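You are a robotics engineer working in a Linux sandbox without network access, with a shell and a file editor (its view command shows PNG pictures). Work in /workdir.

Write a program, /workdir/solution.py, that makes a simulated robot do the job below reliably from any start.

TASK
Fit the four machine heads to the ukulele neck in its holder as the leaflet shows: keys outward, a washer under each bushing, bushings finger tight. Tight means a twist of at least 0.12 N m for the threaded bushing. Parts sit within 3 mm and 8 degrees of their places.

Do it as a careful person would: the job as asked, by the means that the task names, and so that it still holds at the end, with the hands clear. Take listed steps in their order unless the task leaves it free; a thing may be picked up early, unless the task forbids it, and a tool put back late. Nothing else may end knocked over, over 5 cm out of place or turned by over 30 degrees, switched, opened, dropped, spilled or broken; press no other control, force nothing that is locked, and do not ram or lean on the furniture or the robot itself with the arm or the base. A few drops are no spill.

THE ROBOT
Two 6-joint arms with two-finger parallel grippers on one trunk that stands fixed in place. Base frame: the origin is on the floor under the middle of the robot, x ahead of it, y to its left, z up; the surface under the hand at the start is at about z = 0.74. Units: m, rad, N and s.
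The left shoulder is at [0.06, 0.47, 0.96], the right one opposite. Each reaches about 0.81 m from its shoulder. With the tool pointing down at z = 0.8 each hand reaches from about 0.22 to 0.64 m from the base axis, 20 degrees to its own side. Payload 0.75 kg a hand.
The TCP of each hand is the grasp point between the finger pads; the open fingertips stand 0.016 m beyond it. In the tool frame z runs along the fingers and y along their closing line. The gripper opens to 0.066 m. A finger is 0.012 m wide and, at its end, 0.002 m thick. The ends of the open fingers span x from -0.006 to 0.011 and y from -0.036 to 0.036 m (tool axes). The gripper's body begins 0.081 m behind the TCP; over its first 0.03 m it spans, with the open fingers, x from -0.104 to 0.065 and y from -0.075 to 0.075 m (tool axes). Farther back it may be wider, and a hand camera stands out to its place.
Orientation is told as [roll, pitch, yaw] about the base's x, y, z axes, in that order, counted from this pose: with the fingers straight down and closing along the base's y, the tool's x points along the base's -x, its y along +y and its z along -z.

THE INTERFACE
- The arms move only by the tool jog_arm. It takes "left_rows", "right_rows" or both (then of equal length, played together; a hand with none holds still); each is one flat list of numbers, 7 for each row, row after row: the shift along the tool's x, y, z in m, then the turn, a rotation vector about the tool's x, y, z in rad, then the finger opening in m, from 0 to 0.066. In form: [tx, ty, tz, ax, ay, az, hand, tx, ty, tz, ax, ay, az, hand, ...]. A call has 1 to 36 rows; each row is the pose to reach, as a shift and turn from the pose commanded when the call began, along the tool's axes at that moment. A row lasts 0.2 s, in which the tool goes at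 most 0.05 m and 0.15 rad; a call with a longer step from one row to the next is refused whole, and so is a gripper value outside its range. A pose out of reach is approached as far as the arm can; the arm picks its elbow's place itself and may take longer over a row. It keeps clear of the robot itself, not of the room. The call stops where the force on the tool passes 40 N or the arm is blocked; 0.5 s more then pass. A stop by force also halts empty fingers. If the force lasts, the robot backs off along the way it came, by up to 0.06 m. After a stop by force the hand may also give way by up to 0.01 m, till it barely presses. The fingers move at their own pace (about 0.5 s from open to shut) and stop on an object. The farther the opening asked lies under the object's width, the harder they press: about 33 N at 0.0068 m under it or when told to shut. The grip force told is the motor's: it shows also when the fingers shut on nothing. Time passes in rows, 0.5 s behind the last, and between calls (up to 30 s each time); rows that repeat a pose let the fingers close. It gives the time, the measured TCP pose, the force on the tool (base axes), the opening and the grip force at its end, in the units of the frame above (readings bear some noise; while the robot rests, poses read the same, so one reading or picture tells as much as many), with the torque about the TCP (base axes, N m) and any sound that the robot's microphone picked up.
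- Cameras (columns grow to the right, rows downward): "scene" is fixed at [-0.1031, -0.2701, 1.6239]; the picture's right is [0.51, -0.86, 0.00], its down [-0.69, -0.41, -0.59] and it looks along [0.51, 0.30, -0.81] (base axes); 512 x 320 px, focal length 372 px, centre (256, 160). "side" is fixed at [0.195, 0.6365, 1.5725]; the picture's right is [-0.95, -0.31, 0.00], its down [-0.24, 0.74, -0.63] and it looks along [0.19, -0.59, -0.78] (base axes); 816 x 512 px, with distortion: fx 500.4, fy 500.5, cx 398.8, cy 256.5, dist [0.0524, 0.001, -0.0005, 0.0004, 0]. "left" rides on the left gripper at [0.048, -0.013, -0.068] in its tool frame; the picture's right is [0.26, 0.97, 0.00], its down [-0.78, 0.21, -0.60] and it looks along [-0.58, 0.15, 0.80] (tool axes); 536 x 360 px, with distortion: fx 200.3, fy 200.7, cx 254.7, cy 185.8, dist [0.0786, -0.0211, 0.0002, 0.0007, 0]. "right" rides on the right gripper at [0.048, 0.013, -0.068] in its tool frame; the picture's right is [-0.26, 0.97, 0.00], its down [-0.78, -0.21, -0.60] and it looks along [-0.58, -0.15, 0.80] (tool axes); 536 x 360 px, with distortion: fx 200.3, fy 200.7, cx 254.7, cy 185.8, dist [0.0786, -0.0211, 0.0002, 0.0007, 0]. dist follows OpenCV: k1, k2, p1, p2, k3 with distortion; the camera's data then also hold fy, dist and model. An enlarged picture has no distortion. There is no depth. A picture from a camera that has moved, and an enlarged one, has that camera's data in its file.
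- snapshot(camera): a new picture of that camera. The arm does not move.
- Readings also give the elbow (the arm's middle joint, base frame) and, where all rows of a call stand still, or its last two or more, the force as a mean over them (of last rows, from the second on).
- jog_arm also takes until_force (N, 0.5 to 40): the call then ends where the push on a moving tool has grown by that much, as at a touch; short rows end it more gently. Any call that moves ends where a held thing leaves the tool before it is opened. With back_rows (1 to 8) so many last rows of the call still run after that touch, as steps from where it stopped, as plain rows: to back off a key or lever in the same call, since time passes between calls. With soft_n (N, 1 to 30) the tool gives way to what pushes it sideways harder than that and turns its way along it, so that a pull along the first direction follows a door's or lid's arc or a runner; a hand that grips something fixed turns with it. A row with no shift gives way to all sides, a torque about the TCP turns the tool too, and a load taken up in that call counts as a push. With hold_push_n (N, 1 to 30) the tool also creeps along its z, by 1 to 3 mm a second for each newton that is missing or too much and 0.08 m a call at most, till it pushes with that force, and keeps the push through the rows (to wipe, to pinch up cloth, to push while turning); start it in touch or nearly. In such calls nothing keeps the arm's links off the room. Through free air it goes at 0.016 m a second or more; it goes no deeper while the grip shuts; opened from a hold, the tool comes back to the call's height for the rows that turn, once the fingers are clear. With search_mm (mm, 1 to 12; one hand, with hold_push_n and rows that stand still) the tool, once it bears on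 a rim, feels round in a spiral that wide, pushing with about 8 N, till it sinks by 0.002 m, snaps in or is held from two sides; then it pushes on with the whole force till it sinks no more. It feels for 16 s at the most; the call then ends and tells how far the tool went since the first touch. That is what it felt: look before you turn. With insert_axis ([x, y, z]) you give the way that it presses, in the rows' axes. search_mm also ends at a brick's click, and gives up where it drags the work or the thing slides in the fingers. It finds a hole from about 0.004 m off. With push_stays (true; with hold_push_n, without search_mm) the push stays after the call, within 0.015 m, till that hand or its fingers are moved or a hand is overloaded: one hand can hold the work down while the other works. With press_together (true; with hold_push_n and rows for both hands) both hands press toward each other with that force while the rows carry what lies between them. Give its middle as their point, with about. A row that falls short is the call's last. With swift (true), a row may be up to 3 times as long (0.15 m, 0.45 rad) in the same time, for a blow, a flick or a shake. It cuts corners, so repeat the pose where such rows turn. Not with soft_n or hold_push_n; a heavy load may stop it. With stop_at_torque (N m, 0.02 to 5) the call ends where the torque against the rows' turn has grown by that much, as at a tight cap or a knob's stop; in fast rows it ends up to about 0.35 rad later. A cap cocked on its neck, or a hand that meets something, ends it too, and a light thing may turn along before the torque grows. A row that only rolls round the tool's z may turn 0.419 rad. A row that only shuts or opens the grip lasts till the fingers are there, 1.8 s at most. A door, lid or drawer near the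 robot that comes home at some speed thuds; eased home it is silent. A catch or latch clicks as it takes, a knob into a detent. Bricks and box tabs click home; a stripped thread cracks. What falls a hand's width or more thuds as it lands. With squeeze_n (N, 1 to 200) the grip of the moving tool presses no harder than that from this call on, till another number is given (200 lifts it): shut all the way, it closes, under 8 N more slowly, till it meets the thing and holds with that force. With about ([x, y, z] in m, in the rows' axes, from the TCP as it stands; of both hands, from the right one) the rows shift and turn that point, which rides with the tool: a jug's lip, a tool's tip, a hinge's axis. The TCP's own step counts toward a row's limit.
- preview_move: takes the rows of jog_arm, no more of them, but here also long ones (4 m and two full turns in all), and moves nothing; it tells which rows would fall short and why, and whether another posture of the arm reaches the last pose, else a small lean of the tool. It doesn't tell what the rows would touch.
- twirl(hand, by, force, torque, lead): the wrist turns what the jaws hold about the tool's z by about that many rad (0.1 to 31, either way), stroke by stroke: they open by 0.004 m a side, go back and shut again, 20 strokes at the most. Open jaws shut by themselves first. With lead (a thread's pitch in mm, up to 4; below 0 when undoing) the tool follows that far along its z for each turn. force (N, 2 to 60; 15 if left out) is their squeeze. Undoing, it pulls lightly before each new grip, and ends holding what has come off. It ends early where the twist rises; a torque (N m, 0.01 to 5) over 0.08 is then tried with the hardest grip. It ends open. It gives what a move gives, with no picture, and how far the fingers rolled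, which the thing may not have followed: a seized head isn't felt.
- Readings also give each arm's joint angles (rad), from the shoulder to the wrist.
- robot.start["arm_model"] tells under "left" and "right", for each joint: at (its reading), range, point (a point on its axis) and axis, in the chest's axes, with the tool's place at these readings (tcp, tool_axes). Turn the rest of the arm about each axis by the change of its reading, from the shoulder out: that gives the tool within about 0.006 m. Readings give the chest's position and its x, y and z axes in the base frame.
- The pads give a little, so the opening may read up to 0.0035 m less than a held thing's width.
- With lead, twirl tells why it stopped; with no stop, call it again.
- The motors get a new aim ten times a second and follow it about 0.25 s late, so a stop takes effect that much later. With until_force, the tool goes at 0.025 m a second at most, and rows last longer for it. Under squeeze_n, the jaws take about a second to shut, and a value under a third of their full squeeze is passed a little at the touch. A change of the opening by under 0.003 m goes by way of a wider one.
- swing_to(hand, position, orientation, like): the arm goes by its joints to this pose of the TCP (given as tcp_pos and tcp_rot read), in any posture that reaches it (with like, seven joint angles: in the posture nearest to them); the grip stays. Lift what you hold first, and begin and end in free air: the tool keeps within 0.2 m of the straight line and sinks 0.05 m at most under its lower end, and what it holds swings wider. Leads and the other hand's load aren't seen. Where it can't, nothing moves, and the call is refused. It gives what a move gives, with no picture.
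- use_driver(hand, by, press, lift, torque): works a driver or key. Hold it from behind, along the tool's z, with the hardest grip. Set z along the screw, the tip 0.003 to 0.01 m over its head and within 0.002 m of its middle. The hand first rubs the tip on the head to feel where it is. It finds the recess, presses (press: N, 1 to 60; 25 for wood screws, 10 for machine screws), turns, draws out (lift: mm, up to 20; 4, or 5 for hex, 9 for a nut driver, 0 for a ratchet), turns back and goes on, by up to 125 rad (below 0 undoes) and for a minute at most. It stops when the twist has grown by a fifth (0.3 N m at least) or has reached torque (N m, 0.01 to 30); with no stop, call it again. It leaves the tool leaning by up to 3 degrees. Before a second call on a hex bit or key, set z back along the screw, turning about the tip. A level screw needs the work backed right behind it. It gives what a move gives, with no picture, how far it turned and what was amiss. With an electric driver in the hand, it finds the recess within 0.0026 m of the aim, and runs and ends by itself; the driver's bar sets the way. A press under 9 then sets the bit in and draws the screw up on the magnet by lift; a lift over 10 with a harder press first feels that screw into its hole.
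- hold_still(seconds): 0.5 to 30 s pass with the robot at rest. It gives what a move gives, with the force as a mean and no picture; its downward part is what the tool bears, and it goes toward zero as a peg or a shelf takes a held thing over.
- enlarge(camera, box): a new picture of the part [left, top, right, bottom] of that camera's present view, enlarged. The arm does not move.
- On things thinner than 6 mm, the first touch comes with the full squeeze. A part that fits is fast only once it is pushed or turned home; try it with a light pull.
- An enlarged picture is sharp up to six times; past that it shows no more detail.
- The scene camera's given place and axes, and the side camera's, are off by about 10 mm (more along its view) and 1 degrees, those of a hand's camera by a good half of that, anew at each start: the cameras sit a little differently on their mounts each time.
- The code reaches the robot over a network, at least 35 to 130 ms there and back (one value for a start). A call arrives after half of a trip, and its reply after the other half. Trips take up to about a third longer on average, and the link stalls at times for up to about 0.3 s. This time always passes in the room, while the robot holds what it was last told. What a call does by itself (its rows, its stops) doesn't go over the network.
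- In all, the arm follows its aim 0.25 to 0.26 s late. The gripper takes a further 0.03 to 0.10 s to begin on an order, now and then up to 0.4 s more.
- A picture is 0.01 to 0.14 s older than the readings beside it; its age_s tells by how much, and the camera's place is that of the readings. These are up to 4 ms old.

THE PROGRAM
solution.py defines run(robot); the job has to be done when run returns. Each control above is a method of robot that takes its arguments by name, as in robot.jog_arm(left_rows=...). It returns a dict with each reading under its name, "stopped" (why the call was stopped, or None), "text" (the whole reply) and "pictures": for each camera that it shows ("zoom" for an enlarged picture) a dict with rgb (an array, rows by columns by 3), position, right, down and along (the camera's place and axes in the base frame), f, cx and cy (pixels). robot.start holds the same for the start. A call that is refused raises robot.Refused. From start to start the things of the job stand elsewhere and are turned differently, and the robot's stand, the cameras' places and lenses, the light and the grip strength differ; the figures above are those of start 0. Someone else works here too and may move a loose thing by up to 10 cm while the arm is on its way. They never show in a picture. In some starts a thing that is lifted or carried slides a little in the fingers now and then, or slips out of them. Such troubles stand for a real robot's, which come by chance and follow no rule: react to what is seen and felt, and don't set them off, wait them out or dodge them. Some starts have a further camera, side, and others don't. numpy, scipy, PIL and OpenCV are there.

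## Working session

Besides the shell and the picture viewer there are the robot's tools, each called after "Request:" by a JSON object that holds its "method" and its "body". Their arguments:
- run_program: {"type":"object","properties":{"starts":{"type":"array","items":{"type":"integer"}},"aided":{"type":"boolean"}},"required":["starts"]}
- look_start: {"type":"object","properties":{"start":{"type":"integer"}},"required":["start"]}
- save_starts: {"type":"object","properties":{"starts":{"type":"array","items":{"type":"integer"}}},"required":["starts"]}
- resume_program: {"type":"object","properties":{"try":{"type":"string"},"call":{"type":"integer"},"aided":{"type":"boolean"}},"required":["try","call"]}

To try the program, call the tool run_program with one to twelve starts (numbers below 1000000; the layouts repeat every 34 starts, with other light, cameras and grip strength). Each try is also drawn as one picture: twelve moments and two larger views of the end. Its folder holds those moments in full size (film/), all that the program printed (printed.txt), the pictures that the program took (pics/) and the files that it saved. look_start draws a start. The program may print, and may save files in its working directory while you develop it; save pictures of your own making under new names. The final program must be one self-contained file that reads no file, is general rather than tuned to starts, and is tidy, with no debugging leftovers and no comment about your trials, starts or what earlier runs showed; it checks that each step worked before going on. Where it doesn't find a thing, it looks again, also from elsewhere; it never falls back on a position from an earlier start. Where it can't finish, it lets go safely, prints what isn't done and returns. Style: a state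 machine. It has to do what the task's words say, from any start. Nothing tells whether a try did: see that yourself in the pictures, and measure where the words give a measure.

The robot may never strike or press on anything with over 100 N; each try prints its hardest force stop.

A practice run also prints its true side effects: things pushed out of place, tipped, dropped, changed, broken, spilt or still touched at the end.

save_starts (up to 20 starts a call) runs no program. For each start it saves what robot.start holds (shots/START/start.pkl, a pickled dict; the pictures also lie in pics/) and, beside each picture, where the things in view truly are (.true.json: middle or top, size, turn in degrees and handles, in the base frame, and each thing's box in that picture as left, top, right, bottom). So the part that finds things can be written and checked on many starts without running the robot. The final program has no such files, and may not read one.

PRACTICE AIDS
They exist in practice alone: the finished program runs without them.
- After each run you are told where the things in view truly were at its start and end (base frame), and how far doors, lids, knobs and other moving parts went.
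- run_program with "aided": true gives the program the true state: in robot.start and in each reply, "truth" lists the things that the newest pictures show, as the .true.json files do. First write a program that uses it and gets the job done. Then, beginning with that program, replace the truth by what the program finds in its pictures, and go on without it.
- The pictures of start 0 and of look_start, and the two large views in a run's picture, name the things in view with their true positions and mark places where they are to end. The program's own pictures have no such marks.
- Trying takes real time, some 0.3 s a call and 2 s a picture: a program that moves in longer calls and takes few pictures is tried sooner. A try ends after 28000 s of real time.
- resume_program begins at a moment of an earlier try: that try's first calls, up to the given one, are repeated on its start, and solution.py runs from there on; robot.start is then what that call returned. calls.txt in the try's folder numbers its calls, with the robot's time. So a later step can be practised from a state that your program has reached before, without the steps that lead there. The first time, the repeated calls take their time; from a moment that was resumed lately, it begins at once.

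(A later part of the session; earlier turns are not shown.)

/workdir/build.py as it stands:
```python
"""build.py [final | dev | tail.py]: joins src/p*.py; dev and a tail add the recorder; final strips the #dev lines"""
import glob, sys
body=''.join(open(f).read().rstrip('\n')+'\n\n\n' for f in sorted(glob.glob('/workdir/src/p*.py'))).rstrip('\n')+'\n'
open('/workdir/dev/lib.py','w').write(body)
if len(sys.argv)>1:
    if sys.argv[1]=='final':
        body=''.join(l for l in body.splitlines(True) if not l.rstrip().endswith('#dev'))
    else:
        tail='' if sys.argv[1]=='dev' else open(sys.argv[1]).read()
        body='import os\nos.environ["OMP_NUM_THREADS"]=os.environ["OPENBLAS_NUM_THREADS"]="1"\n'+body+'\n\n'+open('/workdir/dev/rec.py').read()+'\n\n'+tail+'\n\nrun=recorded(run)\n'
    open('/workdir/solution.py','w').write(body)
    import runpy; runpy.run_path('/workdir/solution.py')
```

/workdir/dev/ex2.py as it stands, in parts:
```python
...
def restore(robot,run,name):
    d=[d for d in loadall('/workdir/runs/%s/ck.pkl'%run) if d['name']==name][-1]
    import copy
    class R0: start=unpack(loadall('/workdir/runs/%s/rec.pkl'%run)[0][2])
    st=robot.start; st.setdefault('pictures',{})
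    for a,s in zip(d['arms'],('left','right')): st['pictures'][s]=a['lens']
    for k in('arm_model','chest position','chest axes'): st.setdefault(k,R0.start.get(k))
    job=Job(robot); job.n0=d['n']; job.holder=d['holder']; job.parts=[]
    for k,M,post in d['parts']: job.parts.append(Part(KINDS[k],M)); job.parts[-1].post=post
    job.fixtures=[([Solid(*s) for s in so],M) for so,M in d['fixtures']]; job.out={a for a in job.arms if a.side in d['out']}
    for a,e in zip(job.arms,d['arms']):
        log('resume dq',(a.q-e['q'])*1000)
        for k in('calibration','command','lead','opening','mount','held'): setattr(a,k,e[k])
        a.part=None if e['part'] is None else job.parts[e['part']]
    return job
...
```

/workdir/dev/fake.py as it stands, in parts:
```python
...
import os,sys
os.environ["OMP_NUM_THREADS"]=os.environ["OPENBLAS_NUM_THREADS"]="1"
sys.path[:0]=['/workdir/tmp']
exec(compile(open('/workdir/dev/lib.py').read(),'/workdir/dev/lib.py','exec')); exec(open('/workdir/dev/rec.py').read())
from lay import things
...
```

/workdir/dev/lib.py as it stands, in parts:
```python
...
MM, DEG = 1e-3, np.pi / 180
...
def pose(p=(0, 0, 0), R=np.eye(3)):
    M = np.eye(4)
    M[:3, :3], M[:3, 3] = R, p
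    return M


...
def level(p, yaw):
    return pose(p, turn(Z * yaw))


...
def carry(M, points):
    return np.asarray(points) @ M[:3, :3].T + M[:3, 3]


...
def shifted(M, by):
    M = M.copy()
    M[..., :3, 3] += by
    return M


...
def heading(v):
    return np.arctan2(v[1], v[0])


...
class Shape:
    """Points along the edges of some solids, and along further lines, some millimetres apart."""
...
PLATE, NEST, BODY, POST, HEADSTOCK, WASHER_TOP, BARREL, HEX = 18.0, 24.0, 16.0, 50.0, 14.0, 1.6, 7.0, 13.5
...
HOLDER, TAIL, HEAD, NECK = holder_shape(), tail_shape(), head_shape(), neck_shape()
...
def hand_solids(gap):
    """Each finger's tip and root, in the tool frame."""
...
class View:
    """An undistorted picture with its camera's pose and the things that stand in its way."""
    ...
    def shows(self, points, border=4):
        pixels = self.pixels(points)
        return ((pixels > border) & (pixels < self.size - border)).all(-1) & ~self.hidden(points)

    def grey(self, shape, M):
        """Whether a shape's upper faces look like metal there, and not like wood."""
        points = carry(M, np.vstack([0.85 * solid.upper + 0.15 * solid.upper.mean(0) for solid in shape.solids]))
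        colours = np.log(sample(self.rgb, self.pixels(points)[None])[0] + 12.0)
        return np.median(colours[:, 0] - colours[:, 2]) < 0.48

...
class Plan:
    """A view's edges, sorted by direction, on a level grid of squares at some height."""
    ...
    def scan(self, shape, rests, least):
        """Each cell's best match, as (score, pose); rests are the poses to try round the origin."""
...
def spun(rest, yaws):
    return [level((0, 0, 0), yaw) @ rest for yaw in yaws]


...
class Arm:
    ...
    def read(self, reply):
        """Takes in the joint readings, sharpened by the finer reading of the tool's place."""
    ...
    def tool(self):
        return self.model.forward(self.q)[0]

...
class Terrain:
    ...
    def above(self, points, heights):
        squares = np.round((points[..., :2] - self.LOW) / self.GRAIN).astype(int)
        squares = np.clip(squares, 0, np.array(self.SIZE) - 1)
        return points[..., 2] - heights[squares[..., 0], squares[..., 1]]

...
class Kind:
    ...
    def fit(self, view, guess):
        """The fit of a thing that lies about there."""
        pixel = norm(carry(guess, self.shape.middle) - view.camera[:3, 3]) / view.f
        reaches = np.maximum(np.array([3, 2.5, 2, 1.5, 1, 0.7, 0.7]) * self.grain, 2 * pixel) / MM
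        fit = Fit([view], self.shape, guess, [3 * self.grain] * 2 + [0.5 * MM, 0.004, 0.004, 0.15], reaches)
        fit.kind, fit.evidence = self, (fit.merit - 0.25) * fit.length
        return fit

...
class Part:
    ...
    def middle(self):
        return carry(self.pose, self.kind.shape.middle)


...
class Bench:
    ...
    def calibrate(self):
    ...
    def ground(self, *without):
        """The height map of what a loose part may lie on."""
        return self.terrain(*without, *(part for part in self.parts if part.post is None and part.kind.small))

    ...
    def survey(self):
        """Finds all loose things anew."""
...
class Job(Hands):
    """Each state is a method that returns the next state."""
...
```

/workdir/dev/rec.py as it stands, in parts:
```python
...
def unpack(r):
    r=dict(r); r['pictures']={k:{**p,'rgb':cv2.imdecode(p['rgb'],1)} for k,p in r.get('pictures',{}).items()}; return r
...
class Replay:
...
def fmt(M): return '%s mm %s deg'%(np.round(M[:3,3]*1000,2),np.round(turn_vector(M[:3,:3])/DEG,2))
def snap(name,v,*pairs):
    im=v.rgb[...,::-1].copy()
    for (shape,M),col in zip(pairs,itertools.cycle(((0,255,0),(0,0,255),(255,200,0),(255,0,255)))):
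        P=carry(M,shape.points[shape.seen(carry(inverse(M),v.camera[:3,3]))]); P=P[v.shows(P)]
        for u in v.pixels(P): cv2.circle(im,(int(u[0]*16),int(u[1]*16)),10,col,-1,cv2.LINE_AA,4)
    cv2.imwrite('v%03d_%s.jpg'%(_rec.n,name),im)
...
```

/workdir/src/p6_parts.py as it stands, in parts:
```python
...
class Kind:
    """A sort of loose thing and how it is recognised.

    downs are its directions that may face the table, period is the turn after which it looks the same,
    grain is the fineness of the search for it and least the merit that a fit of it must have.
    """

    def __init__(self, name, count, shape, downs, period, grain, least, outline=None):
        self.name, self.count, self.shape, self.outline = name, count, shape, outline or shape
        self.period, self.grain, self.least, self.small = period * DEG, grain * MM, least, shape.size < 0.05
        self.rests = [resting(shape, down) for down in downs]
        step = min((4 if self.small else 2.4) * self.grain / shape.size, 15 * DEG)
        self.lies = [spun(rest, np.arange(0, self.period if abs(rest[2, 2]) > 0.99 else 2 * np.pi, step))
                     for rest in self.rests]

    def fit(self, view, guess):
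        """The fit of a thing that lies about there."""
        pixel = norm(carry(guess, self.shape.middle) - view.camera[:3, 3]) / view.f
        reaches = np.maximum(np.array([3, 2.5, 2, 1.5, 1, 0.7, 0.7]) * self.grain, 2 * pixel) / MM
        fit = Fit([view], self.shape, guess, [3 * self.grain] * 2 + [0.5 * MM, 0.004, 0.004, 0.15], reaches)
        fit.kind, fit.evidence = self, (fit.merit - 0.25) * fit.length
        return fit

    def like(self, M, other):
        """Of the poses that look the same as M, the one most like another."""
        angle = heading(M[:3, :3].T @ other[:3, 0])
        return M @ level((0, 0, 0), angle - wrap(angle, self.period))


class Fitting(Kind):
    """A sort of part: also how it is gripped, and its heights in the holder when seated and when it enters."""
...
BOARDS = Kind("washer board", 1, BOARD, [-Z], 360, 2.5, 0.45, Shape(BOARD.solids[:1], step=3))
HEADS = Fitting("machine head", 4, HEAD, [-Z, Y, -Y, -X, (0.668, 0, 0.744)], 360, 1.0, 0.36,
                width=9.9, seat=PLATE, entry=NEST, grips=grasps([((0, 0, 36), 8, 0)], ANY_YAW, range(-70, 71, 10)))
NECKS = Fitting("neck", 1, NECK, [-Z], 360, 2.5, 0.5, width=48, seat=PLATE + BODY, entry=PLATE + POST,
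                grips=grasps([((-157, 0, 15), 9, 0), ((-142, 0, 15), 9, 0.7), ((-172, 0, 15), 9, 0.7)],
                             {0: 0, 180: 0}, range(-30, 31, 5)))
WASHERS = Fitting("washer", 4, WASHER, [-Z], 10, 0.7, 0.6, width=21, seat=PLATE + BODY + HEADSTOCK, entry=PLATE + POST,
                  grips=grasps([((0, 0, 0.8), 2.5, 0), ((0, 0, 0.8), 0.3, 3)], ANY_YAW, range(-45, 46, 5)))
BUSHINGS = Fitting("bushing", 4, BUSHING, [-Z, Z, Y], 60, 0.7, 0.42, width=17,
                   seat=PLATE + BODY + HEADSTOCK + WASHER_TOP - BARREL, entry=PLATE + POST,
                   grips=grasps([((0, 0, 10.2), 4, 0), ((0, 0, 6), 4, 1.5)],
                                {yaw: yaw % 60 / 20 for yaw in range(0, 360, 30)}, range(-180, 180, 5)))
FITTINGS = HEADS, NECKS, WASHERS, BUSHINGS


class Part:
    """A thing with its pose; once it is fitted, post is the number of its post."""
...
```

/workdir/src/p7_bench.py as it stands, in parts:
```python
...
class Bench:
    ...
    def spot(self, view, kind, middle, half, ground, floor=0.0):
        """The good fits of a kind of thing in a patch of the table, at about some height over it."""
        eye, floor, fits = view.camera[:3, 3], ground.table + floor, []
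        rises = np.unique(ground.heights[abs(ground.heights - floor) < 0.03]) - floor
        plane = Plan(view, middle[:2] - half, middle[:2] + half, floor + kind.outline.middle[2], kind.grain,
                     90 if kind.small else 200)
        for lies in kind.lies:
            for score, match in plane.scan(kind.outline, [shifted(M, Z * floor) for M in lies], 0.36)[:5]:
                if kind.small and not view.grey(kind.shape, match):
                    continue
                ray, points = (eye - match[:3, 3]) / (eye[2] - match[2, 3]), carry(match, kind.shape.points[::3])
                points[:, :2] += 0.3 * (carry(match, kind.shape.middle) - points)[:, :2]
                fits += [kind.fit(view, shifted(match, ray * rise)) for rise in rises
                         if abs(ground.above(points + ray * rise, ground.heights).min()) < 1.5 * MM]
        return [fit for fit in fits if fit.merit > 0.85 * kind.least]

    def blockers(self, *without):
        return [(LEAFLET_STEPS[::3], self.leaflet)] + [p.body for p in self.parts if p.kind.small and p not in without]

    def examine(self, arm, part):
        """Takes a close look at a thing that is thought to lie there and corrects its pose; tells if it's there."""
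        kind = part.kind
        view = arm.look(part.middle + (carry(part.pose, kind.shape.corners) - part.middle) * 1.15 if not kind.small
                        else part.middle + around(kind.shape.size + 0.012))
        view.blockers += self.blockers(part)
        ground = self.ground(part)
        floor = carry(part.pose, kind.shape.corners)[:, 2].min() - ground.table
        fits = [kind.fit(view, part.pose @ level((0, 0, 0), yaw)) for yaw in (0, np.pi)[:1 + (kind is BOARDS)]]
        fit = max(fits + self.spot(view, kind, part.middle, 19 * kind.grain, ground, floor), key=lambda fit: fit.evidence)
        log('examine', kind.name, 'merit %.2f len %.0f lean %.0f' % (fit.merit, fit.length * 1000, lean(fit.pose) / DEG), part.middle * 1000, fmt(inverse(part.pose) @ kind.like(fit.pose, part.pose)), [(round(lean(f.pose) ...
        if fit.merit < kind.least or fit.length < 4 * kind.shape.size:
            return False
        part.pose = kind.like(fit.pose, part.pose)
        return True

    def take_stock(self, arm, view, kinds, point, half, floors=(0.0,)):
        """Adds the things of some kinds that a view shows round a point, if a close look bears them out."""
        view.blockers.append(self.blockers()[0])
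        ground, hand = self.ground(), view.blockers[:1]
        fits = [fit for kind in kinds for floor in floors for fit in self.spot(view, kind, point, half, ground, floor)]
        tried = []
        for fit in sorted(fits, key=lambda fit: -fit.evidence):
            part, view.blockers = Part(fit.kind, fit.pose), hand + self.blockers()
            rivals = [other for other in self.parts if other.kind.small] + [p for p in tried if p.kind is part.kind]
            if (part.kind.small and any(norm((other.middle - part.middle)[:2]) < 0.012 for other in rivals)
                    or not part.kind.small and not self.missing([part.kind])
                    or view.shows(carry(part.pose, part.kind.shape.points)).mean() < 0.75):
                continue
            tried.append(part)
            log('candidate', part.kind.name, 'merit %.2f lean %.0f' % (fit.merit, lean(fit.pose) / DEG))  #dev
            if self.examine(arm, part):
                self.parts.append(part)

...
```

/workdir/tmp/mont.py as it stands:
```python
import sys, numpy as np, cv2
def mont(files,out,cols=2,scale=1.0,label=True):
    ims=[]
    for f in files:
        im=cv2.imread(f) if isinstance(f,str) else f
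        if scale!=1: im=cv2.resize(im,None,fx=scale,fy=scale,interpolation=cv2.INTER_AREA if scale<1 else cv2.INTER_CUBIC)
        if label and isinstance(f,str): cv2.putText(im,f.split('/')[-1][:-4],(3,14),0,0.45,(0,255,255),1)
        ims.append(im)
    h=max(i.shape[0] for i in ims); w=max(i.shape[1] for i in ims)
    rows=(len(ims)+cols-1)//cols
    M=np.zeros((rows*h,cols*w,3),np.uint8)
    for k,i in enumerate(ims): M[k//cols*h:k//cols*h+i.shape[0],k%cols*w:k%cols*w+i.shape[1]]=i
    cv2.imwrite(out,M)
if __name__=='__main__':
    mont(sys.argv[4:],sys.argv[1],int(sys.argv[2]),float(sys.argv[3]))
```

Request:
{"method": "run_program", "body": {"starts": [0,2,6,11,3,16]}}

```text
start 0: the program ran to its end; ended at 918 s after 427 calls; force stops 0; side effects: none; picture: runs/031_start0/film.png
truly, at the start (base frame, m): machine head middle [0.552, -0.104, 0.765], turned -102.0 degrees; machine head middle [0.383, 0.256, 0.765], turned 158.0 degrees; machine head middle [0.485, -0.185, 0.765], turned -84.0 degrees; machine head middle [0.467, -0.115, 0.765], turned -118.0 degrees; bass ukulele neck middle [0.294, 0.169, 0.754], turned -89.0 degrees; washer middle [0.265, -0.133, 0.759], turned -90.0 degrees; washer middle [0.265, -0.178, 0.759], turned -90.0 degrees; washer middle [0.265, -0.223, 0.759], turned -90.0 degrees; washer middle [0.265, -0.268, 0.759], turned -90.0 degrees; threaded bushing middle [0.534, -0.233, 0.747], turned 40.0 degrees; threaded bushing middle [0.553, -0.181, 0.747], turned 40.0 degrees; threaded bushing middle [0.208, -0.115, 0.747], turned -159.0 degrees; threaded bushing middle [0.382, -0.086, 0.747], turned -115.0 degrees; washer board middle [0.29, -0.2, 0.749], turned -90.0 degrees
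truly, at the end (base frame, m): machine head middle [0.552, -0.104, 0.765], turned -102.0 degrees; machine head middle [0.383, 0.256, 0.765], turned 158.0 degrees; machine head middle [0.485, -0.185, 0.765], turned -84.0 degrees; machine head middle [0.467, -0.115, 0.765], turned -118.0 degrees; bass ukulele neck middle [0.294, 0.169, 0.754], turned -89.0 degrees; washer middle [0.265, -0.133, 0.759], turned -90.0 degrees; washer middle [0.265, -0.178, 0.759], turned -90.0 degrees; washer middle [0.265, -0.223, 0.759], turned -90.0 degrees; washer middle [0.265, -0.268, 0.759], turned -90.0 degrees; threaded bushing middle [0.534, -0.233, 0.747], turned 40.0 degrees; threaded bushing middle [0.553, -0.181, 0.747], turned 40.0 degrees; threaded bushing middle [0.208, -0.115, 0.747], turned -159.0 degrees; threaded bushing middle [0.382, -0.086, 0.747], turned -115.0 degrees; control knob middle [0.28, 0.5, 0.758], turned -90.0 degrees; control knob middle [0.35, 0.5, 0.758], turned -90.0 degrees; knob board middle [0.315, 0.535, 0.748], turned -90.0 degrees
Survey: the washer board wasn't found.
Survey: the washer board wasn't found.
Survey: the washer board wasn't found.
Survey: the washer board wasn't found.
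Survey: the washer board wasn't found.
Survey: the washer board wasn't found.
Survey: the washer board wasn't found.
Survey: the washer board wasn't found.
Survey: the washer board wasn't found.
Survey: the washer board wasn't found.
Survey: the washer board wasn't found.
Survey: the washer board wasn't found.
Survey: the washer board wasn't found.
Not done - machine head: 4 not fitted; neck: 1 not fitted; washer: 4 not fitted; bushing: 4 not fitted.

start 2: the program ran to its end; ended at 950 s after 427 calls; force stops 0; side effects: none; picture: runs/031_start2/film.png
truly, at the start (base frame, m): machine head middle [0.451, -0.13, 0.765], turned 7.0 degrees; machine head middle [0.498, -0.22, 0.765], turned 65.0 degrees; machine head middle [0.562, -0.096, 0.765], turned 85.0 degrees; machine head middle [0.379, -0.238, 0.765], turned 92.0 degrees; bass ukulele neck middle [0.279, 0.185, 0.754], turned -80.0 degrees; washer middle [0.249, -0.141, 0.759], turned -93.0 degrees; washer middle [0.247, -0.186, 0.759], turned -93.0 degrees; washer middle [0.244, -0.231, 0.759], turned -93.0 degrees; washer middle [0.242, -0.276, 0.759], turned -93.0 degrees; threaded bushing middle [0.281, -0.273, 0.757], turned -123.0 degrees; threaded bushing middle [0.449, -0.315, 0.747], turned 50.0 degrees; threaded bushing middle [0.247, -0.076, 0.747], turned 57.0 degrees; threaded bushing middle [0.62, -0.233, 0.747], turned 100.0 degrees; washer board middle [0.27, -0.21, 0.749], turned -93.0 degrees; leaflet middle [0.7, 0.16, 0.873], turned -90.0 degrees
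truly, at the end (base frame, m): machine head middle [0.451, -0.13, 0.765], turned 7.0 degrees; machine head middle [0.498, -0.22, 0.765], turned 65.0 degrees; machine head middle [0.562, -0.096, 0.765], turned 85.0 degrees; machine head middle [0.379, -0.238, 0.765], turned 92.0 degrees; bass ukulele neck middle [0.279, 0.185, 0.754], turned -80.0 degrees; washer middle [0.249, -0.141, 0.759], turned -93.0 degrees; washer middle [0.247, -0.186, 0.759], turned -93.0 degrees; washer middle [0.244, -0.231, 0.759], turned -93.0 degrees; washer middle [0.242, -0.276, 0.759], turned -93.0 degrees; threaded bushing middle [0.281, -0.273, 0.757], turned -123.0 degrees; threaded bushing middle [0.449, -0.315, 0.747], turned 50.0 degrees; threaded bushing middle [0.247, -0.076, 0.747], turned 57.0 degrees; threaded bushing middle [0.62, -0.233, 0.747], turned 100.0 degrees; control knob middle [0.28, 0.5, 0.758], turned -90.0 degrees; control knob middle [0.35, 0.5, 0.758], turned -90.0 degrees; knob board middle [0.315, 0.535, 0.748], turned -90.0 degrees
Survey: the washer board wasn't found.
Survey: the washer board wasn't found.
Survey: the washer board wasn't found.
Survey: the washer board wasn't found.
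Survey: the washer board wasn't found.
Survey: the washer board wasn't found.
Survey: the washer board wasn't found.
Survey: the washer board wasn't found.
Survey: the washer board wasn't found.
Survey: the washer board wasn't found.
Survey: the washer board wasn't found.
Survey: the washer board wasn't found.
Survey: the washer board wasn't found.
Not done - machine head: 4 not fitted; neck: 1 not fitted; washer: 4 not fitted; bushing: 4 not fitted.

start 6: the program ran to its end; ended at 923 s after 427 calls; force stops 0; side effects: none; picture: runs/031_start6/film.png
truly, at the start (base frame, m): machine head middle [0.635, -0.206, 0.765], turned -104.0 degrees; machine head middle [0.376, -0.279, 0.765], turned 11.0 degrees; machine head middle [0.42, -0.115, 0.765], turned -50.0 degrees; machine head middle [0.514, -0.139, 0.765], turned -112.0 degrees; bass ukulele neck middle [0.274, 0.182, 0.754], turned -91.0 degrees; washer middle [0.258, -0.112, 0.759], turned -96.0 degrees; washer middle [0.253, -0.157, 0.759], turned -96.0 degrees; washer middle [0.249, -0.202, 0.759], turned -96.0 degrees; washer middle [0.244, -0.246, 0.759], turned -96.0 degrees; threaded bushing middle [0.656, -0.268, 0.747], turned 124.0 degrees; threaded bushing middle [0.356, 0.134, 0.747], turned -52.0 degrees; threaded bushing middle [0.474, -0.198, 0.747], turned 57.0 degrees; threaded bushing middle [0.565, -0.215, 0.747], turned 18.0 degrees; washer board middle [0.276, -0.182, 0.749], turned -96.0 degrees; leaflet middle [0.7, 0.081, 0.873], turned -101.0 degrees
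truly, at the end (base frame, m): machine head middle [0.635, -0.206, 0.765], turned -104.0 degrees; machine head middle [0.376, -0.279, 0.765], turned 11.0 degrees; machine head middle [0.42, -0.115, 0.765], turned -50.0 degrees; machine head middle [0.514, -0.139, 0.765], turned -112.0 degrees; bass ukulele neck middle [0.274, 0.182, 0.754], turned -91.0 degrees; washer middle [0.258, -0.112, 0.759], turned -96.0 degrees; washer middle [0.253, -0.157, 0.759], turned -96.0 degrees; washer middle [0.249, -0.202, 0.759], turned -96.0 degrees; washer middle [0.244, -0.246, 0.759], turned -96.0 degrees; threaded bushing middle [0.656, -0.268, 0.747], turned 124.0 degrees; threaded bushing middle [0.356, 0.134, 0.747], turned -52.0 degrees; threaded bushing middle [0.474, -0.198, 0.747], turned 57.0 degrees; threaded bushing middle [0.565, -0.215, 0.747], turned 18.0 degrees; control knob middle [0.28, 0.5, 0.758], turned -90.0 degrees; control knob middle [0.35, 0.5, 0.758], turned -90.0 degrees; switch tip middle [0.28, 0.57, 0.759], turned -90.0 degrees
Survey: the washer board wasn't found.
Survey: the washer board wasn't found.
Survey: the washer board wasn't found.
Survey: the washer board wasn't found.
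Survey: the washer board wasn't found.
Survey: the washer board wasn't found.
Survey: the washer board wasn't found.
Survey: the washer board wasn't found.
Survey: the washer board wasn't found.
Survey: the washer board wasn't found.
Survey: the washer board wasn't found.
Survey: the washer board wasn't found.
Survey: the washer board wasn't found.
Not done - machine head: 4 not fitted; neck: 1 not fitted; washer: 4 not fitted; bushing: 4 not fitted.

start 11: the program ran to its end; ended at 918 s after 427 calls; force stops 0; side effects: none; picture: runs/031_start11/film.png
truly, at the start (base frame, m): machine head middle [0.417, -0.267, 0.765], turned -20.0 degrees; machine head middle [0.49, -0.139, 0.765], turned 98.0 degrees; machine head middle [0.407, -0.166, 0.765], turned -107.0 degrees; machine head middle [0.636, -0.236, 0.765], turned -57.0 degrees; bass ukulele neck middle [0.269, 0.135, 0.754], turned -101.0 degrees; washer middle [0.238, -0.154, 0.759], turned -90.0 degrees; washer middle [0.238, -0.199, 0.759], turned -90.0 degrees; washer middle [0.238, -0.244, 0.759], turned -90.0 degrees; washer middle [0.239, -0.289, 0.759], turned -90.0 degrees; threaded bushing middle [0.385, 0.245, 0.747], turned -122.0 degrees; threaded bushing middle [0.414, -0.093, 0.747], turned -102.0 degrees; threaded bushing middle [0.539, -0.082, 0.747], turned -55.0 degrees; threaded bushing middle [0.351, -0.226, 0.747], turned -152.0 degrees; washer board middle [0.263, -0.221, 0.749], turned -90.0 degrees; leaflet middle [0.718, 0.147, 0.873], turned -89.0 degrees
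truly, at the end (base frame, m): machine head middle [0.417, -0.267, 0.765], turned -20.0 degrees; machine head middle [0.49, -0.139, 0.765], turned 98.0 degrees; machine head middle [0.407, -0.166, 0.765], turned -107.0 degrees; machine head middle [0.636, -0.236, 0.765], turned -57.0 degrees; bass ukulele neck middle [0.269, 0.135, 0.754], turned -101.0 degrees; washer middle [0.238, -0.154, 0.759], turned -90.0 degrees; washer middle [0.238, -0.199, 0.759], turned -90.0 degrees; washer middle [0.238, -0.244, 0.759], turned -90.0 degrees; washer middle [0.239, -0.289, 0.759], turned -90.0 degrees; threaded bushing middle [0.385, 0.245, 0.747], turned -122.0 degrees; threaded bushing middle [0.414, -0.093, 0.747], turned -102.0 degrees; threaded bushing middle [0.539, -0.082, 0.747], turned -55.0 degrees; threaded bushing middle [0.351, -0.226, 0.747], turned -152.0 degrees; control knob middle [0.28, 0.5, 0.758], turned -90.0 degrees; control knob middle [0.35, 0.5, 0.758], turned -90.0 degrees; switch tip middle [0.28, 0.57, 0.759], turned -90.0 degrees
Survey: the washer board wasn't found.
Survey: the washer board wasn't found.
Survey: the washer board wasn't found.
Survey: the washer board wasn't found.
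Survey: the washer board wasn't found.
Survey: the washer board wasn't found.
Survey: the washer board wasn't found.
Survey: the washer board wasn't found.
Survey: the washer board wasn't found.
Survey: the washer board wasn't found.
Survey: the washer board wasn't found.
Survey: the washer board wasn't found.
Survey: the washer board wasn't found.
Not done - machine head: 4 not fitted; neck: 1 not fitted; washer: 4 not fitted; bushing: 4 not fitted.

start 3: the program ran to its end; ended at 951 s after 426 calls; force stops 0; side effects: none; picture: runs/031_start3/film.png
truly, at the start (base frame, m): machine head middle [0.395, -0.065, 0.765], turned 102.0 degrees; machine head middle [0.56, -0.092, 0.765], turned 151.0 degrees; machine head middle [0.457, -0.135, 0.765], turned 111.0 degrees; machine head middle [0.419, -0.217, 0.765], turned 43.0 degrees; bass ukulele neck middle [0.267, 0.272, 0.754], turned -83.0 degrees; washer middle [0.265, -0.083, 0.759], turned -90.0 degrees; washer middle [0.265, -0.128, 0.759], turned -90.0 degrees; washer middle [0.265, -0.173, 0.759], turned -90.0 degrees; washer middle [0.265, -0.218, 0.759], turned -90.0 degrees; threaded bushing middle [0.391, -0.124, 0.749], turned -108.0 degrees; threaded bushing middle [0.503, -0.059, 0.747], turned -141.0 degrees; threaded bushing middle [0.21, -0.13, 0.747], turned -22.0 degrees; threaded bushing middle [0.498, -0.228, 0.747], turned 106.0 degrees; washer board middle [0.29, -0.15, 0.749], turned -90.0 degrees; leaflet middle [0.733, 0.086, 0.873], turned -98.0 degrees
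truly, at the end (base frame, m): machine head middle [0.395, -0.065, 0.765], turned 102.0 degrees; machine head middle [0.56, -0.092, 0.765], turned 151.0 degrees; machine head middle [0.457, -0.135, 0.765], turned 111.0 degrees; machine head middle [0.419, -0.217, 0.765], turned 43.0 degrees; bass ukulele neck middle [0.267, 0.272, 0.754], turned -83.0 degrees; washer middle [0.265, -0.083, 0.759], turned -90.0 degrees; washer middle [0.265, -0.128, 0.759], turned -90.0 degrees; washer middle [0.265, -0.173, 0.759], turned -90.0 degrees; washer middle [0.265, -0.218, 0.759], turned -90.0 degrees; threaded bushing middle [0.391, -0.124, 0.749], turned -108.0 degrees; threaded bushing middle [0.503, -0.059, 0.747], turned -141.0 degrees; threaded bushing middle [0.21, -0.13, 0.747], turned -22.0 degrees; threaded bushing middle [0.498, -0.228, 0.747], turned 106.0 degrees; control knob middle [0.28, 0.55, 0.758], turned -90.0 degrees; control knob middle [0.35, 0.55, 0.758], turned -90.0 degrees; knob board middle [0.315, 0.585, 0.748], turned -90.0 degrees
Survey: the washer board wasn't found.
Survey: the washer board wasn't found.
Survey: the washer board wasn't found.
Survey: the washer board wasn't found.
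Survey: the washer board wasn't found.
Survey: the washer board wasn't found.
Survey: the washer board wasn't found.
Survey: the washer board wasn't found.
Survey: the washer board wasn't found.
Survey: the washer board wasn't found.
Survey: the washer board wasn't found.
Survey: the washer board wasn't found.
Survey: the washer board wasn't found.
Not done - machine head: 4 not fitted; neck: 1 not fitted; washer: 4 not fitted; bushing: 4 not fitted.

start 16: the program ran to its end; ended at 955 s after 432 calls; force stops 0; side effects: none; picture: runs/031_start16/film.png
truly, at the start (base frame, m): machine head middle [0.49, -0.242, 0.765], turned 25.0 degrees; machine head middle [0.507, -0.155, 0.765], turned -176.0 degrees; machine head middle [0.442, -0.32, 0.765], turned 130.0 degrees; machine head middle [0.7, -0.191, 0.765], turned 33.0 degrees; bass ukulele neck middle [0.347, 0.102, 0.754], turned -88.0 degrees; washer middle [0.315, -0.183, 0.759], turned -90.0 degrees; washer middle [0.315, -0.228, 0.759], turned -90.0 degrees; washer middle [0.315, -0.273, 0.759], turned -90.0 degrees; washer middle [0.315, -0.318, 0.759], turned -90.0 degrees; threaded bushing middle [0.253, -0.099, 0.747], turned 15.0 degrees; threaded bushing middle [0.742, -0.261, 0.747], turned 165.0 degrees; threaded bushing middle [0.508, -0.334, 0.747], turned 42.0 degrees; threaded bushing middle [0.432, -0.162, 0.747], turned 114.0 degrees; washer board middle [0.34, -0.25, 0.749], turned -90.0 degrees; leaflet middle [0.766, 0.077, 0.873], turned -92.0 degrees
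truly, at the end (base frame, m): machine head middle [0.49, -0.242, 0.765], turned 25.0 degrees; machine head middle [0.507, -0.155, 0.765], turned -176.0 degrees; machine head middle [0.442, -0.32, 0.765], turned 130.0 degrees; machine head middle [0.7, -0.191, 0.765], turned 33.0 degrees; bass ukulele neck middle [0.347, 0.102, 0.754], turned -88.0 degrees; washer middle [0.315, -0.183, 0.759], turned -90.0 degrees; washer middle [0.315, -0.228, 0.759], turned -90.0 degrees; washer middle [0.315, -0.273, 0.759], turned -90.0 degrees; washer middle [0.315, -0.318, 0.759], turned -90.0 degrees; threaded bushing middle [0.253, -0.099, 0.747], turned 15.0 degrees; threaded bushing middle [0.742, -0.261, 0.747], turned 165.0 degrees; threaded bushing middle [0.508, -0.334, 0.747], turned 42.0 degrees; threaded bushing middle [0.432, -0.162, 0.747], turned 114.0 degrees; control knob middle [0.33, 0.45, 0.758], turned -90.0 degrees; switch tip middle [0.33, 0.52, 0.759], turned -90.0 degrees; control knob middle [0.4, 0.45, 0.758], turned -90.0 degrees
Survey: the washer board wasn't found.
Survey: the washer board wasn't found.
Survey: the washer board wasn't found.
Survey: the washer board wasn't found.
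Survey: the washer board wasn't found.
Survey: the washer board wasn't found.
Survey: the washer board wasn't found.
Survey: the washer board wasn't found.
Survey: the washer board wasn't found.
Survey: the washer board wasn't found.
Survey: the washer board wasn't found.
Survey: the washer board wasn't found.
Survey: the washer board wasn't found.
Not done - machine head: 4 not fitted; neck: 1 not fitted; washer: 4 not fitted; bushing: 4 not fitted.
```

```bash
cd /workdir; sed -n 1,45p runs/031_start0/log.txt | cut -c1-220; ls runs/031_start0 | head -20; tail -1 runs/031_start0/log.txt
```

```text
[0] STATE CALIBRATE time 0 cpu 0
[5] holder 0.83 0.67 [445.03  27.63 743.5 ] mm [ -0.58   0.49 -88.5 ] deg
[6] leaflet 0.82 1.17 [608.34 200.66 740.94] mm [   0.72    0.22 -103.01] deg
[9] left q 0.78 len 2.10 [-2.19  3.72  0.56] mm [-0.02 -0.33  0.13] deg
[11] left q 0.58 len 2.15 [ 5.11  2.79 -0.35] mm [-0.03 -1.57 -0.28] deg
[13] left q 0.80 len 2.12 [ 3.6  -1.7   1.12] mm [ 0.46 -0.12 -0.08] deg
[15] left q 0.90 len 1.89 [ 0.29  0.21 -0.11] mm [0.05 0.1  0.02] deg
[17] left q 0.92 len 2.22 [-0.54 -0.09 -1.2 ] mm [-0.19  0.1   0.11] deg
[19] left q 0.78 len 2.14 [-0.01 -0.83  0.56] mm [-0.    0.09  0.11] deg
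[21] left q 0.75 len 2.09 [-0.11  0.27  0.36] mm [-0.26  0.37 -0.11] deg
[21] fingers 0.72 1.07 [-0.01  0.03 -0.44]
[25] right q 0.77 len 2.12 [ 2.87 -4.23  7.19] mm [ 1.14 -0.02  1.89] deg
[27] right q 0.72 len 1.73 [-7.16 -1.75 -0.75] mm [ 0.39  1.1  -0.36] deg
[29] right q 0.81 len 2.11 [ 1.   -0.71 -2.14] mm [ 0.02 -0.    0.1 ] deg
[31] right q 0.82 len 1.79 [0.03 0.94 0.22] mm [ 0.22 -0.01 -0.06] deg
[33] right q 0.81 len 2.11 [-0.79  1.25 -0.15] mm [ 0.31  0.24 -0.09] deg
[35] right q 0.75 len 2.24 [ 0.23  0.16 -0.53] mm [ 0.18 -0.03  0.  ] deg
[37] right q 0.90 len 1.75 [-0.6  -0.39  0.05] mm [-0.21 -0.02 -0.  ] deg
[37] fingers 0.63 1.46 [-0.   -0.07 -0.19]
[37] chi [array([1.8, 4.1, 3.7, 1.7, 2.6, 0.9, 1.2, 4.4, 0.1]), array([5.1, 1.9, 2.4, 1.7, 1.1, 1.3, 1.9, 0.3])] [453.2   18.84 740.25] mm [  0.     0.   -90.34] deg [616.07 188.71 739.68] mm [   0.      0.   -104.63] de
[37] STATE SURVEY time 79.8 cpu 7
[43] candidate neck merit 0.51 lean 1
[44] examine neck merit 0.50 len 2374 lean 1 [292.24 146.63 758.2 ] [-0.   -0.01 -0.13] mm [-0.27  0.16  0.09] deg 
[66] SETBACK the washer board wasn't found
[66] STATE RECOVER time 145.6 cpu 14
[67] STATE SURVEY time 147.1 cpu 14
[73] candidate neck merit 0.90 lean 0
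[74] examine neck merit 0.90 len 2357 lean 1 [293.16 168.95 753.88] [-0.16  0.11 -0.24] mm [0.28 0.02 0.02] deg 
[96] SETBACK the washer board wasn't found
[96] STATE RECOVER time 209.6 cpu 22
[97] STATE SURVEY time 211.0 cpu 22
[103] candidate neck merit 0.88 lean 0
[104] examine neck merit 0.90 len 2390 lean 1 [293.21 169.01 754.13] [-0.09 -0.04 -0.27] mm [ 0.27 -0.02 -0.01] deg 
[126] SETBACK the washer board wasn't found
[126] STATE RECOVER time 273.8 cpu 29
[127] STATE SURVEY time 275.3 cpu 29
[133] candidate neck merit 0.89 lean 0
[134] examine neck merit 0.90 len 2381 lean 1 [292.9  169.1  753.72] [-0.18 -0.   -0.25] mm [ 0.24  0.02 -0.  ] deg 
[156] SETBACK the washer board wasn't found
[156] STATE RECOVER time 338.2 cpu 37
[157] STATE SURVEY time 339.7 cpu 37
[163] candidate neck merit 0.87 lean 0
[164] examine neck merit 0.90 len 2421 lean 0 [293.14 168.95 753.61] [-0.2   0.04 -0.26] mm [0.23 0.04 0.02] deg 
[186] SETBACK the washer board wasn't found
[186] STATE RECOVER time 402.1 cpu 44
calls.txt
film
film.png
log.txt
pics
printed.txt
rec.pkl
solution.py
v044_examine.jpg
v074_examine.jpg
v104_examine.jpg
v134_examine.jpg
v164_examine.jpg
v194_examine.jpg
v224_examine.jpg
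v254_examine.jpg
v284_examine.jpg
v314_examine.jpg
v344_examine.jpg
v374_examine.jpg
[427] end; real 606 cpu 104
```

```bash
cd /workdir && cat > tmp/rp.py <<'E'
"""exec this after setting RUN; gives replay(end) -> Job"""
import os,sys
os.environ["OMP_NUM_THREADS"]=os.environ["OPENBLAS_NUM_THREADS"]="1"
exec(compile(open('/workdir/dev/lib.py').read(),'/workdir/dev/lib.py','exec')); exec(open('/workdir/dev/rec.py').read())
import glob
def rundir(r): return glob.glob('/workdir/runs/'+r)[0]
os.makedirs('/workdir/tmp/rp',exist_ok=True); os.chdir('/workdir/tmp/rp')
E
cat > tmp/t3.py <<'E'
exec(open('/workdir/tmp/rp.py').read())
R=Replay(rundir(sys.argv[1]),46); J=Job(R)
_log=open('/dev/null','w'); J.calibrate(); _log=None
def spot(self, view, kind, middle, half, ground, floor=0.0):
    eye, floor, fits = view.camera[:3, 3], ground.table + floor, []
    rises = np.unique(ground.heights[abs(ground.heights - floor) < 0.03]) - floor
    plane = Plan(view, middle[:2] - half, middle[:2] + half, floor + kind.outline.middle[2], kind.grain, 90 if kind.small else 200)
    print(kind.name,rises)
    for lies in kind.lies:
        for score, match in plane.scan(kind.outline, [shifted(M, Z * floor) for M in lies], 0.2)[:5]:
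            f=kind.fit(view,match); print('  ',round(score,2),fmt(match),'%.2f %.2f %.2f'%(f.merit,f.quality,f.length),fmt(f.pose))
            fits.append(f)
    snap('s'+kind.name[:3],view,*[(kind.shape,f.pose) for f in fits[:2]])
    return old(self,view,kind,middle,half,ground)
old=Bench.spot; Bench.spot=spot
try: J.survey()
except Replay.End: pass
E
python3 tmp/t3.py 031_start0; ls tmp/rp
```

```text
washer board [-0.    0.01  0.02  0.02  0.03]
   1.17 [ 287.5  -200.    740.25] mm [  0.     0.   -90.46] deg 0.67 0.73 1.22 [ 287.   -200.63  739.87] mm [  0.07  -0.02 -90.41] deg
   0.56 [ 290.   -230.    740.25] mm [ 0.    0.   90.93] deg 0.28 0.35 1.24 [ 286.79 -231.73  740.05] mm [-0.1  -0.02 89.56] deg
   0.5 [ 237.5  -410.    740.25] mm [  0.     0.   -90.46] deg 0.27 0.30 0.95 [ 238.64 -411.68  740.49] mm [ -0.01   0.04 -88.19] deg
   0.5 [ 347.5  -410.    740.25] mm [ 0.    0.   90.93] deg 0.26 0.29 1.16 [ 351.4  -412.21  740.21] mm [ 0.01 -0.01 89.62] deg
   0.49 [ 315.   -410.    740.25] mm [ 0.    0.   90.93] deg 0.29 0.31 1.17 [ 313.69 -411.99  740.28] mm [-0.08  0.03 89.78] deg
neck [-0.    0.01  0.02  0.02  0.03]
   0.3 [295.    15.   740.25] mm [  0.     0.   -90.83] deg 0.91 0.91 1.08 [296.06  13.04 740.11] mm [ -0.26  -0.19 -89.17] deg
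   0.27 [ 272.5  -187.5   740.25] mm [  0.     0.   -93.89] deg 0.18 0.20 2.30 [ 273.04 -187.69  740.44] mm [  0.1    0.12 -93.54] deg
   0.25 [ 270.   -212.5   740.25] mm [  0.     0.   -93.89] deg 0.17 0.19 2.54 [ 272.84 -216.64  740.42] mm [  0.16   0.17 -93.23] deg
   0.23 [ 340.   -212.5   740.25] mm [  0.     0.   -81.66] deg 0.13 0.15 2.45 [ 337.95 -213.46  740.41] mm [  0.05   0.05 -82.48] deg
   0.21 [150.   -32.5  740.25] mm [   0.      0.   -179.53] deg 0.30 0.33 1.37 [151.84 -35.15 740.  ] mm [  -0.55   -0.01 -179.45] deg
washer board [-0.    0.01  0.02  0.02  0.03]
   0.5 [320.   312.5  740.25] mm [ 0.    0.   90.93] deg 0.20 0.24 1.25 [322.28 313.7  740.35] mm [ 0.06  0.01 91.53] deg
   0.48 [322.5  237.5  740.25] mm [  0.     0.   -87.21] deg 0.27 0.31 1.24 [324.07 237.51 740.34] mm [ -0.06   0.02 -87.75] deg
   0.45 [325.   177.5  740.25] mm [  0.     0.   -87.21] deg 0.27 0.31 1.23 [326.33 176.83 740.42] mm [  0.08   0.07 -88.26] deg
   0.44 [362.5  142.5  740.25] mm [0. 0. 0.] deg 0.17 0.20 1.23 [362.21 141.57 740.21] mm [ 0.01 -0.01  0.62] deg
   0.36 [310.    -7.5  740.25] mm [  0.     0.   -90.46] deg 0.28 0.32 0.83 [310.91  -8.66 740.47] mm [ -0.08  -0.06 -90.3 ] deg
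neck [-0.    0.01  0.02  0.02  0.03]
   0.61 [295.    -5.   740.25] mm [  0.    0.  -89.3] deg 0.51 0.59 2.37 [295.08  -7.72 741.18] mm [  0.75   1.12 -88.92] deg
   0.52 [295.   -27.5  740.25] mm [  0.    0.  -89.3] deg 0.32 0.39 2.34 [295.52 -28.36 739.95] mm [ -0.02   0.16 -89.23] deg
   0.41 [292.5   80.   740.25] mm [  0.    0.  -89.3] deg 0.31 0.33 2.55 [295.07  77.83 740.87] mm [  0.16   0.19 -89.26] deg
   0.35 [300.   360.   740.25] mm [ 0.    0.   87.17] deg 0.26 0.30 2.59 [301.78 358.7  740.82] mm [-0.4   0.39 87.03] deg
   0.29 [305.   255.   740.25] mm [ 0.    0.   84.12] deg 0.22 0.24 2.52 [304.49 254.55 740.33] mm [-0.07  0.07 84.88] deg
[43] candidate neck merit 0.51 lean 1
neck [0.   0.01 0.02 0.02 0.03]
   0.31 [292.24 101.63 739.74] mm [  0.    0.  -89.3] deg 0.27 0.29 2.18 [293.86 102.26 739.53] mm [  0.03  -0.06 -88.8 ] deg
[44] examine neck merit 0.50 len 2374 lean 1 [292.24 146.63 758.2 ] [-0.   -0.01 -0.13] mm [-0.27  0.16  0.09] deg 
v040_snec.jpg
v040_swas.jpg
v043_snec.jpg
v043_swas.jpg
v044_examine.jpg
v044_snec.jpg
```

```bash
cd /workdir && python3 tmp/mont.py tmp/m.png 2 1.3 tmp/rp/v040_snec.jpg tmp/rp/v043_snec.jpg tmp/rp/v040_swas.jpg tmp/rp/v044_examine.jpg
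```

```text
(no output)
```

View /workdir/tmp/m.png

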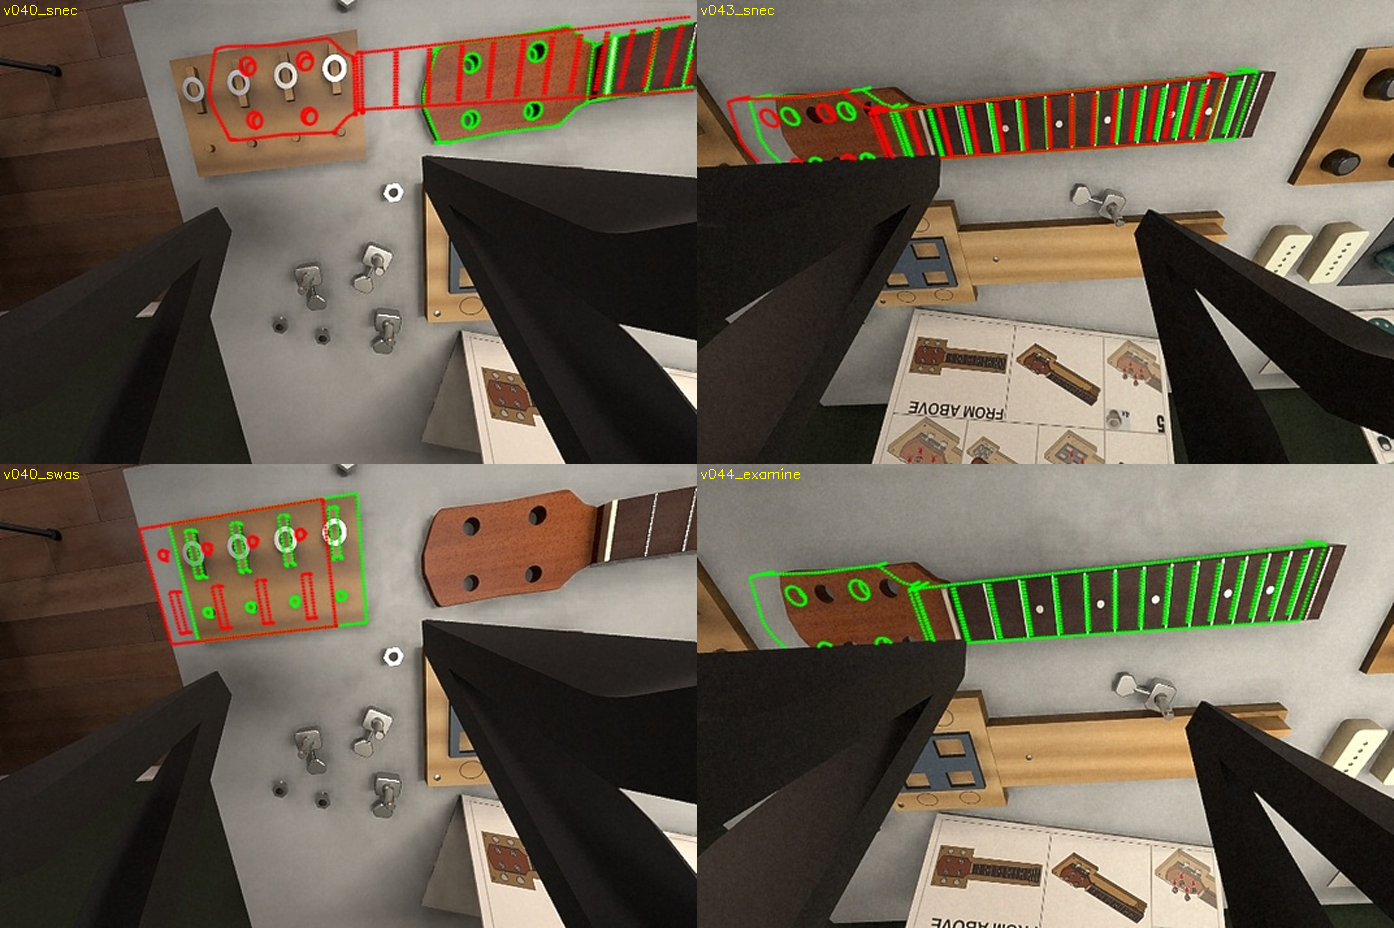

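```bash
cd /workdir && python3 - <<'E'
import re
def sub(f,a,b):
    s=open('src/'+f).read(); assert s.count(a)==1,(f,a,s.count(a)); open('src/'+f,'w').write(s.replace(a,b))
sub('p7_bench.py',"""                if kind.small and not view.grey(kind.shape, match):
                    continue
                ray, points = (eye - match[:3, 3]) / (eye[2] - match[2, 3]), carry(match, kind.shape.points[::3])
                points[:, :2] += 0.3 * (carry(match, kind.shape.middle) - points)[:, :2]
                fits += [kind.fit(view, shifted(match, ray * rise)) for rise in rises
                         if abs(ground.above(points + ray * rise, ground.heights).min()) < 1.5 * MM]
""","""                if not kind.small:
                    fits.append(kind.fit(view, match))
                elif view.grey(kind.shape, match):
                    ray, points = (eye - match[:3, 3]) / (eye[2] - match[2, 3]), carry(match, kind.shape.points[::3])
                    points[:, :2] += 0.3 * (carry(match, kind.shape.middle) - points)[:, :2]
                    fits += [kind.fit(view, shifted(match, ray * rise)) for rise in rises
                             if abs(ground.above(points + ray * rise, ground.heights).min()) < 1.5 * MM]
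""")
sub('p7_bench.py',"""        fits = [kind.fit(view, part.pose @ level((0, 0, 0), yaw)) for yaw in (0, np.pi)[:1 + (kind is BOARDS)]]
        fit = max(fits + self.spot(view, kind, part.middle, 19 * kind.grain, ground, floor), key=lambda fit: fit.evidence)
""","""        fits = [kind.fit(view, part.pose @ mix_up) for mix_up in MIX_UPS.get(kind, [np.eye(4)])]
        fits += self.spot(view, kind, part.pose[:3, 3], 19 * kind.grain, ground, floor)
        fit = max(fits, key=lambda fit: fit.evidence)
""")
sub('p7_bench.py',"for f in fits + self.spot(view, kind, part.middle, 19 * kind.grain, ground, floor)]","for f in fits]")
sub('p7_bench.py',"view.shows(carry(part.pose, part.kind.shape.points))","view.shows(carry(part.pose, part.kind.outline.points))")
sub('p6_parts.py','''NECKS = Fitting("neck", 1, NECK, [-Z], 360, 2.5, 0.5, width=48, seat=PLATE + BODY, entry=PLATE + POST,
''','''NECKS = Fitting("neck", 1, NECK, [-Z], 360, 2.5, 0.6, Shape(NECK.solids[::2], step=2.5),
                width=48, seat=PLATE + BODY, entry=PLATE + POST,
''')
sub('p6_parts.py','''FITTINGS = HEADS, NECKS, WASHERS, BUSHINGS
''','''FITTINGS = HEADS, NECKS, WASHERS, BUSHINGS
# The board is easily taken to lie the other way round, and one fret for another.
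MIX_UPS = {BOARDS: spun(np.eye(4), (0, np.pi)), NECKS: [pose(X * shift * MM) for shift in range(-30, 31, 10)]}
''')
sub('p6_parts.py','''    grain is the fineness of the search for it and least the merit that a fit of it must have.
''','''    grain is the fineness of the search for it and least the merit that a fit of it must have.
    outline is the part of its shape that is sought first.
''')
E
python3 build.py && cat > tmp/t3.py <<'E'
exec(open('/workdir/tmp/rp.py').read())
for run in sys.argv[1:]:
    R=Replay(rundir(run),46); J=Job(R); print(run)
    _log=open('/dev/null','w'); J.calibrate(); _log=None
    arm=None; V=[]
    k=0
    for name,kw,r in R.L[R.k+1:R.k+32]:
        for a in J.arms: a.read(r)
        if name=='enlarge' and kw['box'][2]-kw['box'][0]==536:
            a=J.arms[kw['camera']=='right']; r=unpack(r)
            v=View(r['pictures']['zoom'],a.tool@a.eye,[(hand_solids(a.gap),a.tool),J.blockers()[0]])
            x,y=((0.3, -0.16), (0.3, 0.2), (0.4, 0), (0.45, -0.24), (0.42, 0.3))[k%5]; k+=1
            t=time.process_time()
            F=[f for kind in (BOARDS,NECKS) for f in J.spot(v,kind,np.array([x+.04,y-.07*(y>0),0]),np.array([.2,.25]),J.ground())]
            print(k,a.side,'%.1fs'%(time.process_time()-t),[(f.kind.name[:4],round(float(f.merit),2),round(float(f.length),1),np.round(f.pose[:2,3]*1000).tolist(),round(heading(f.pose[:,0])/DEG),round(float(v.shows(carry(f.pose,f.kind.outline.points)).mean()),2)) for f in F])
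            if k==5: break
E
python3 tmp/t3.py 031_start0 031_start2 031_start6 031_start11 031_start3 031_start16
```

```text
031_start0Traceback (most recent call last):
  File "/workdir/tmp/t3.py", line 8, in <module>
    for a in J.arms: a.read(r)
                     ~~~~~~^^^
  File "/workdir/dev/lib.py", line 639, in read
    roll, pitch, yaw = reply[self.side + "_tcp_rot"]
                       ~~~~~^^^^^^^^^^^^^^^^^^^^^^^^
KeyError: 'left_tcp_rot'
```

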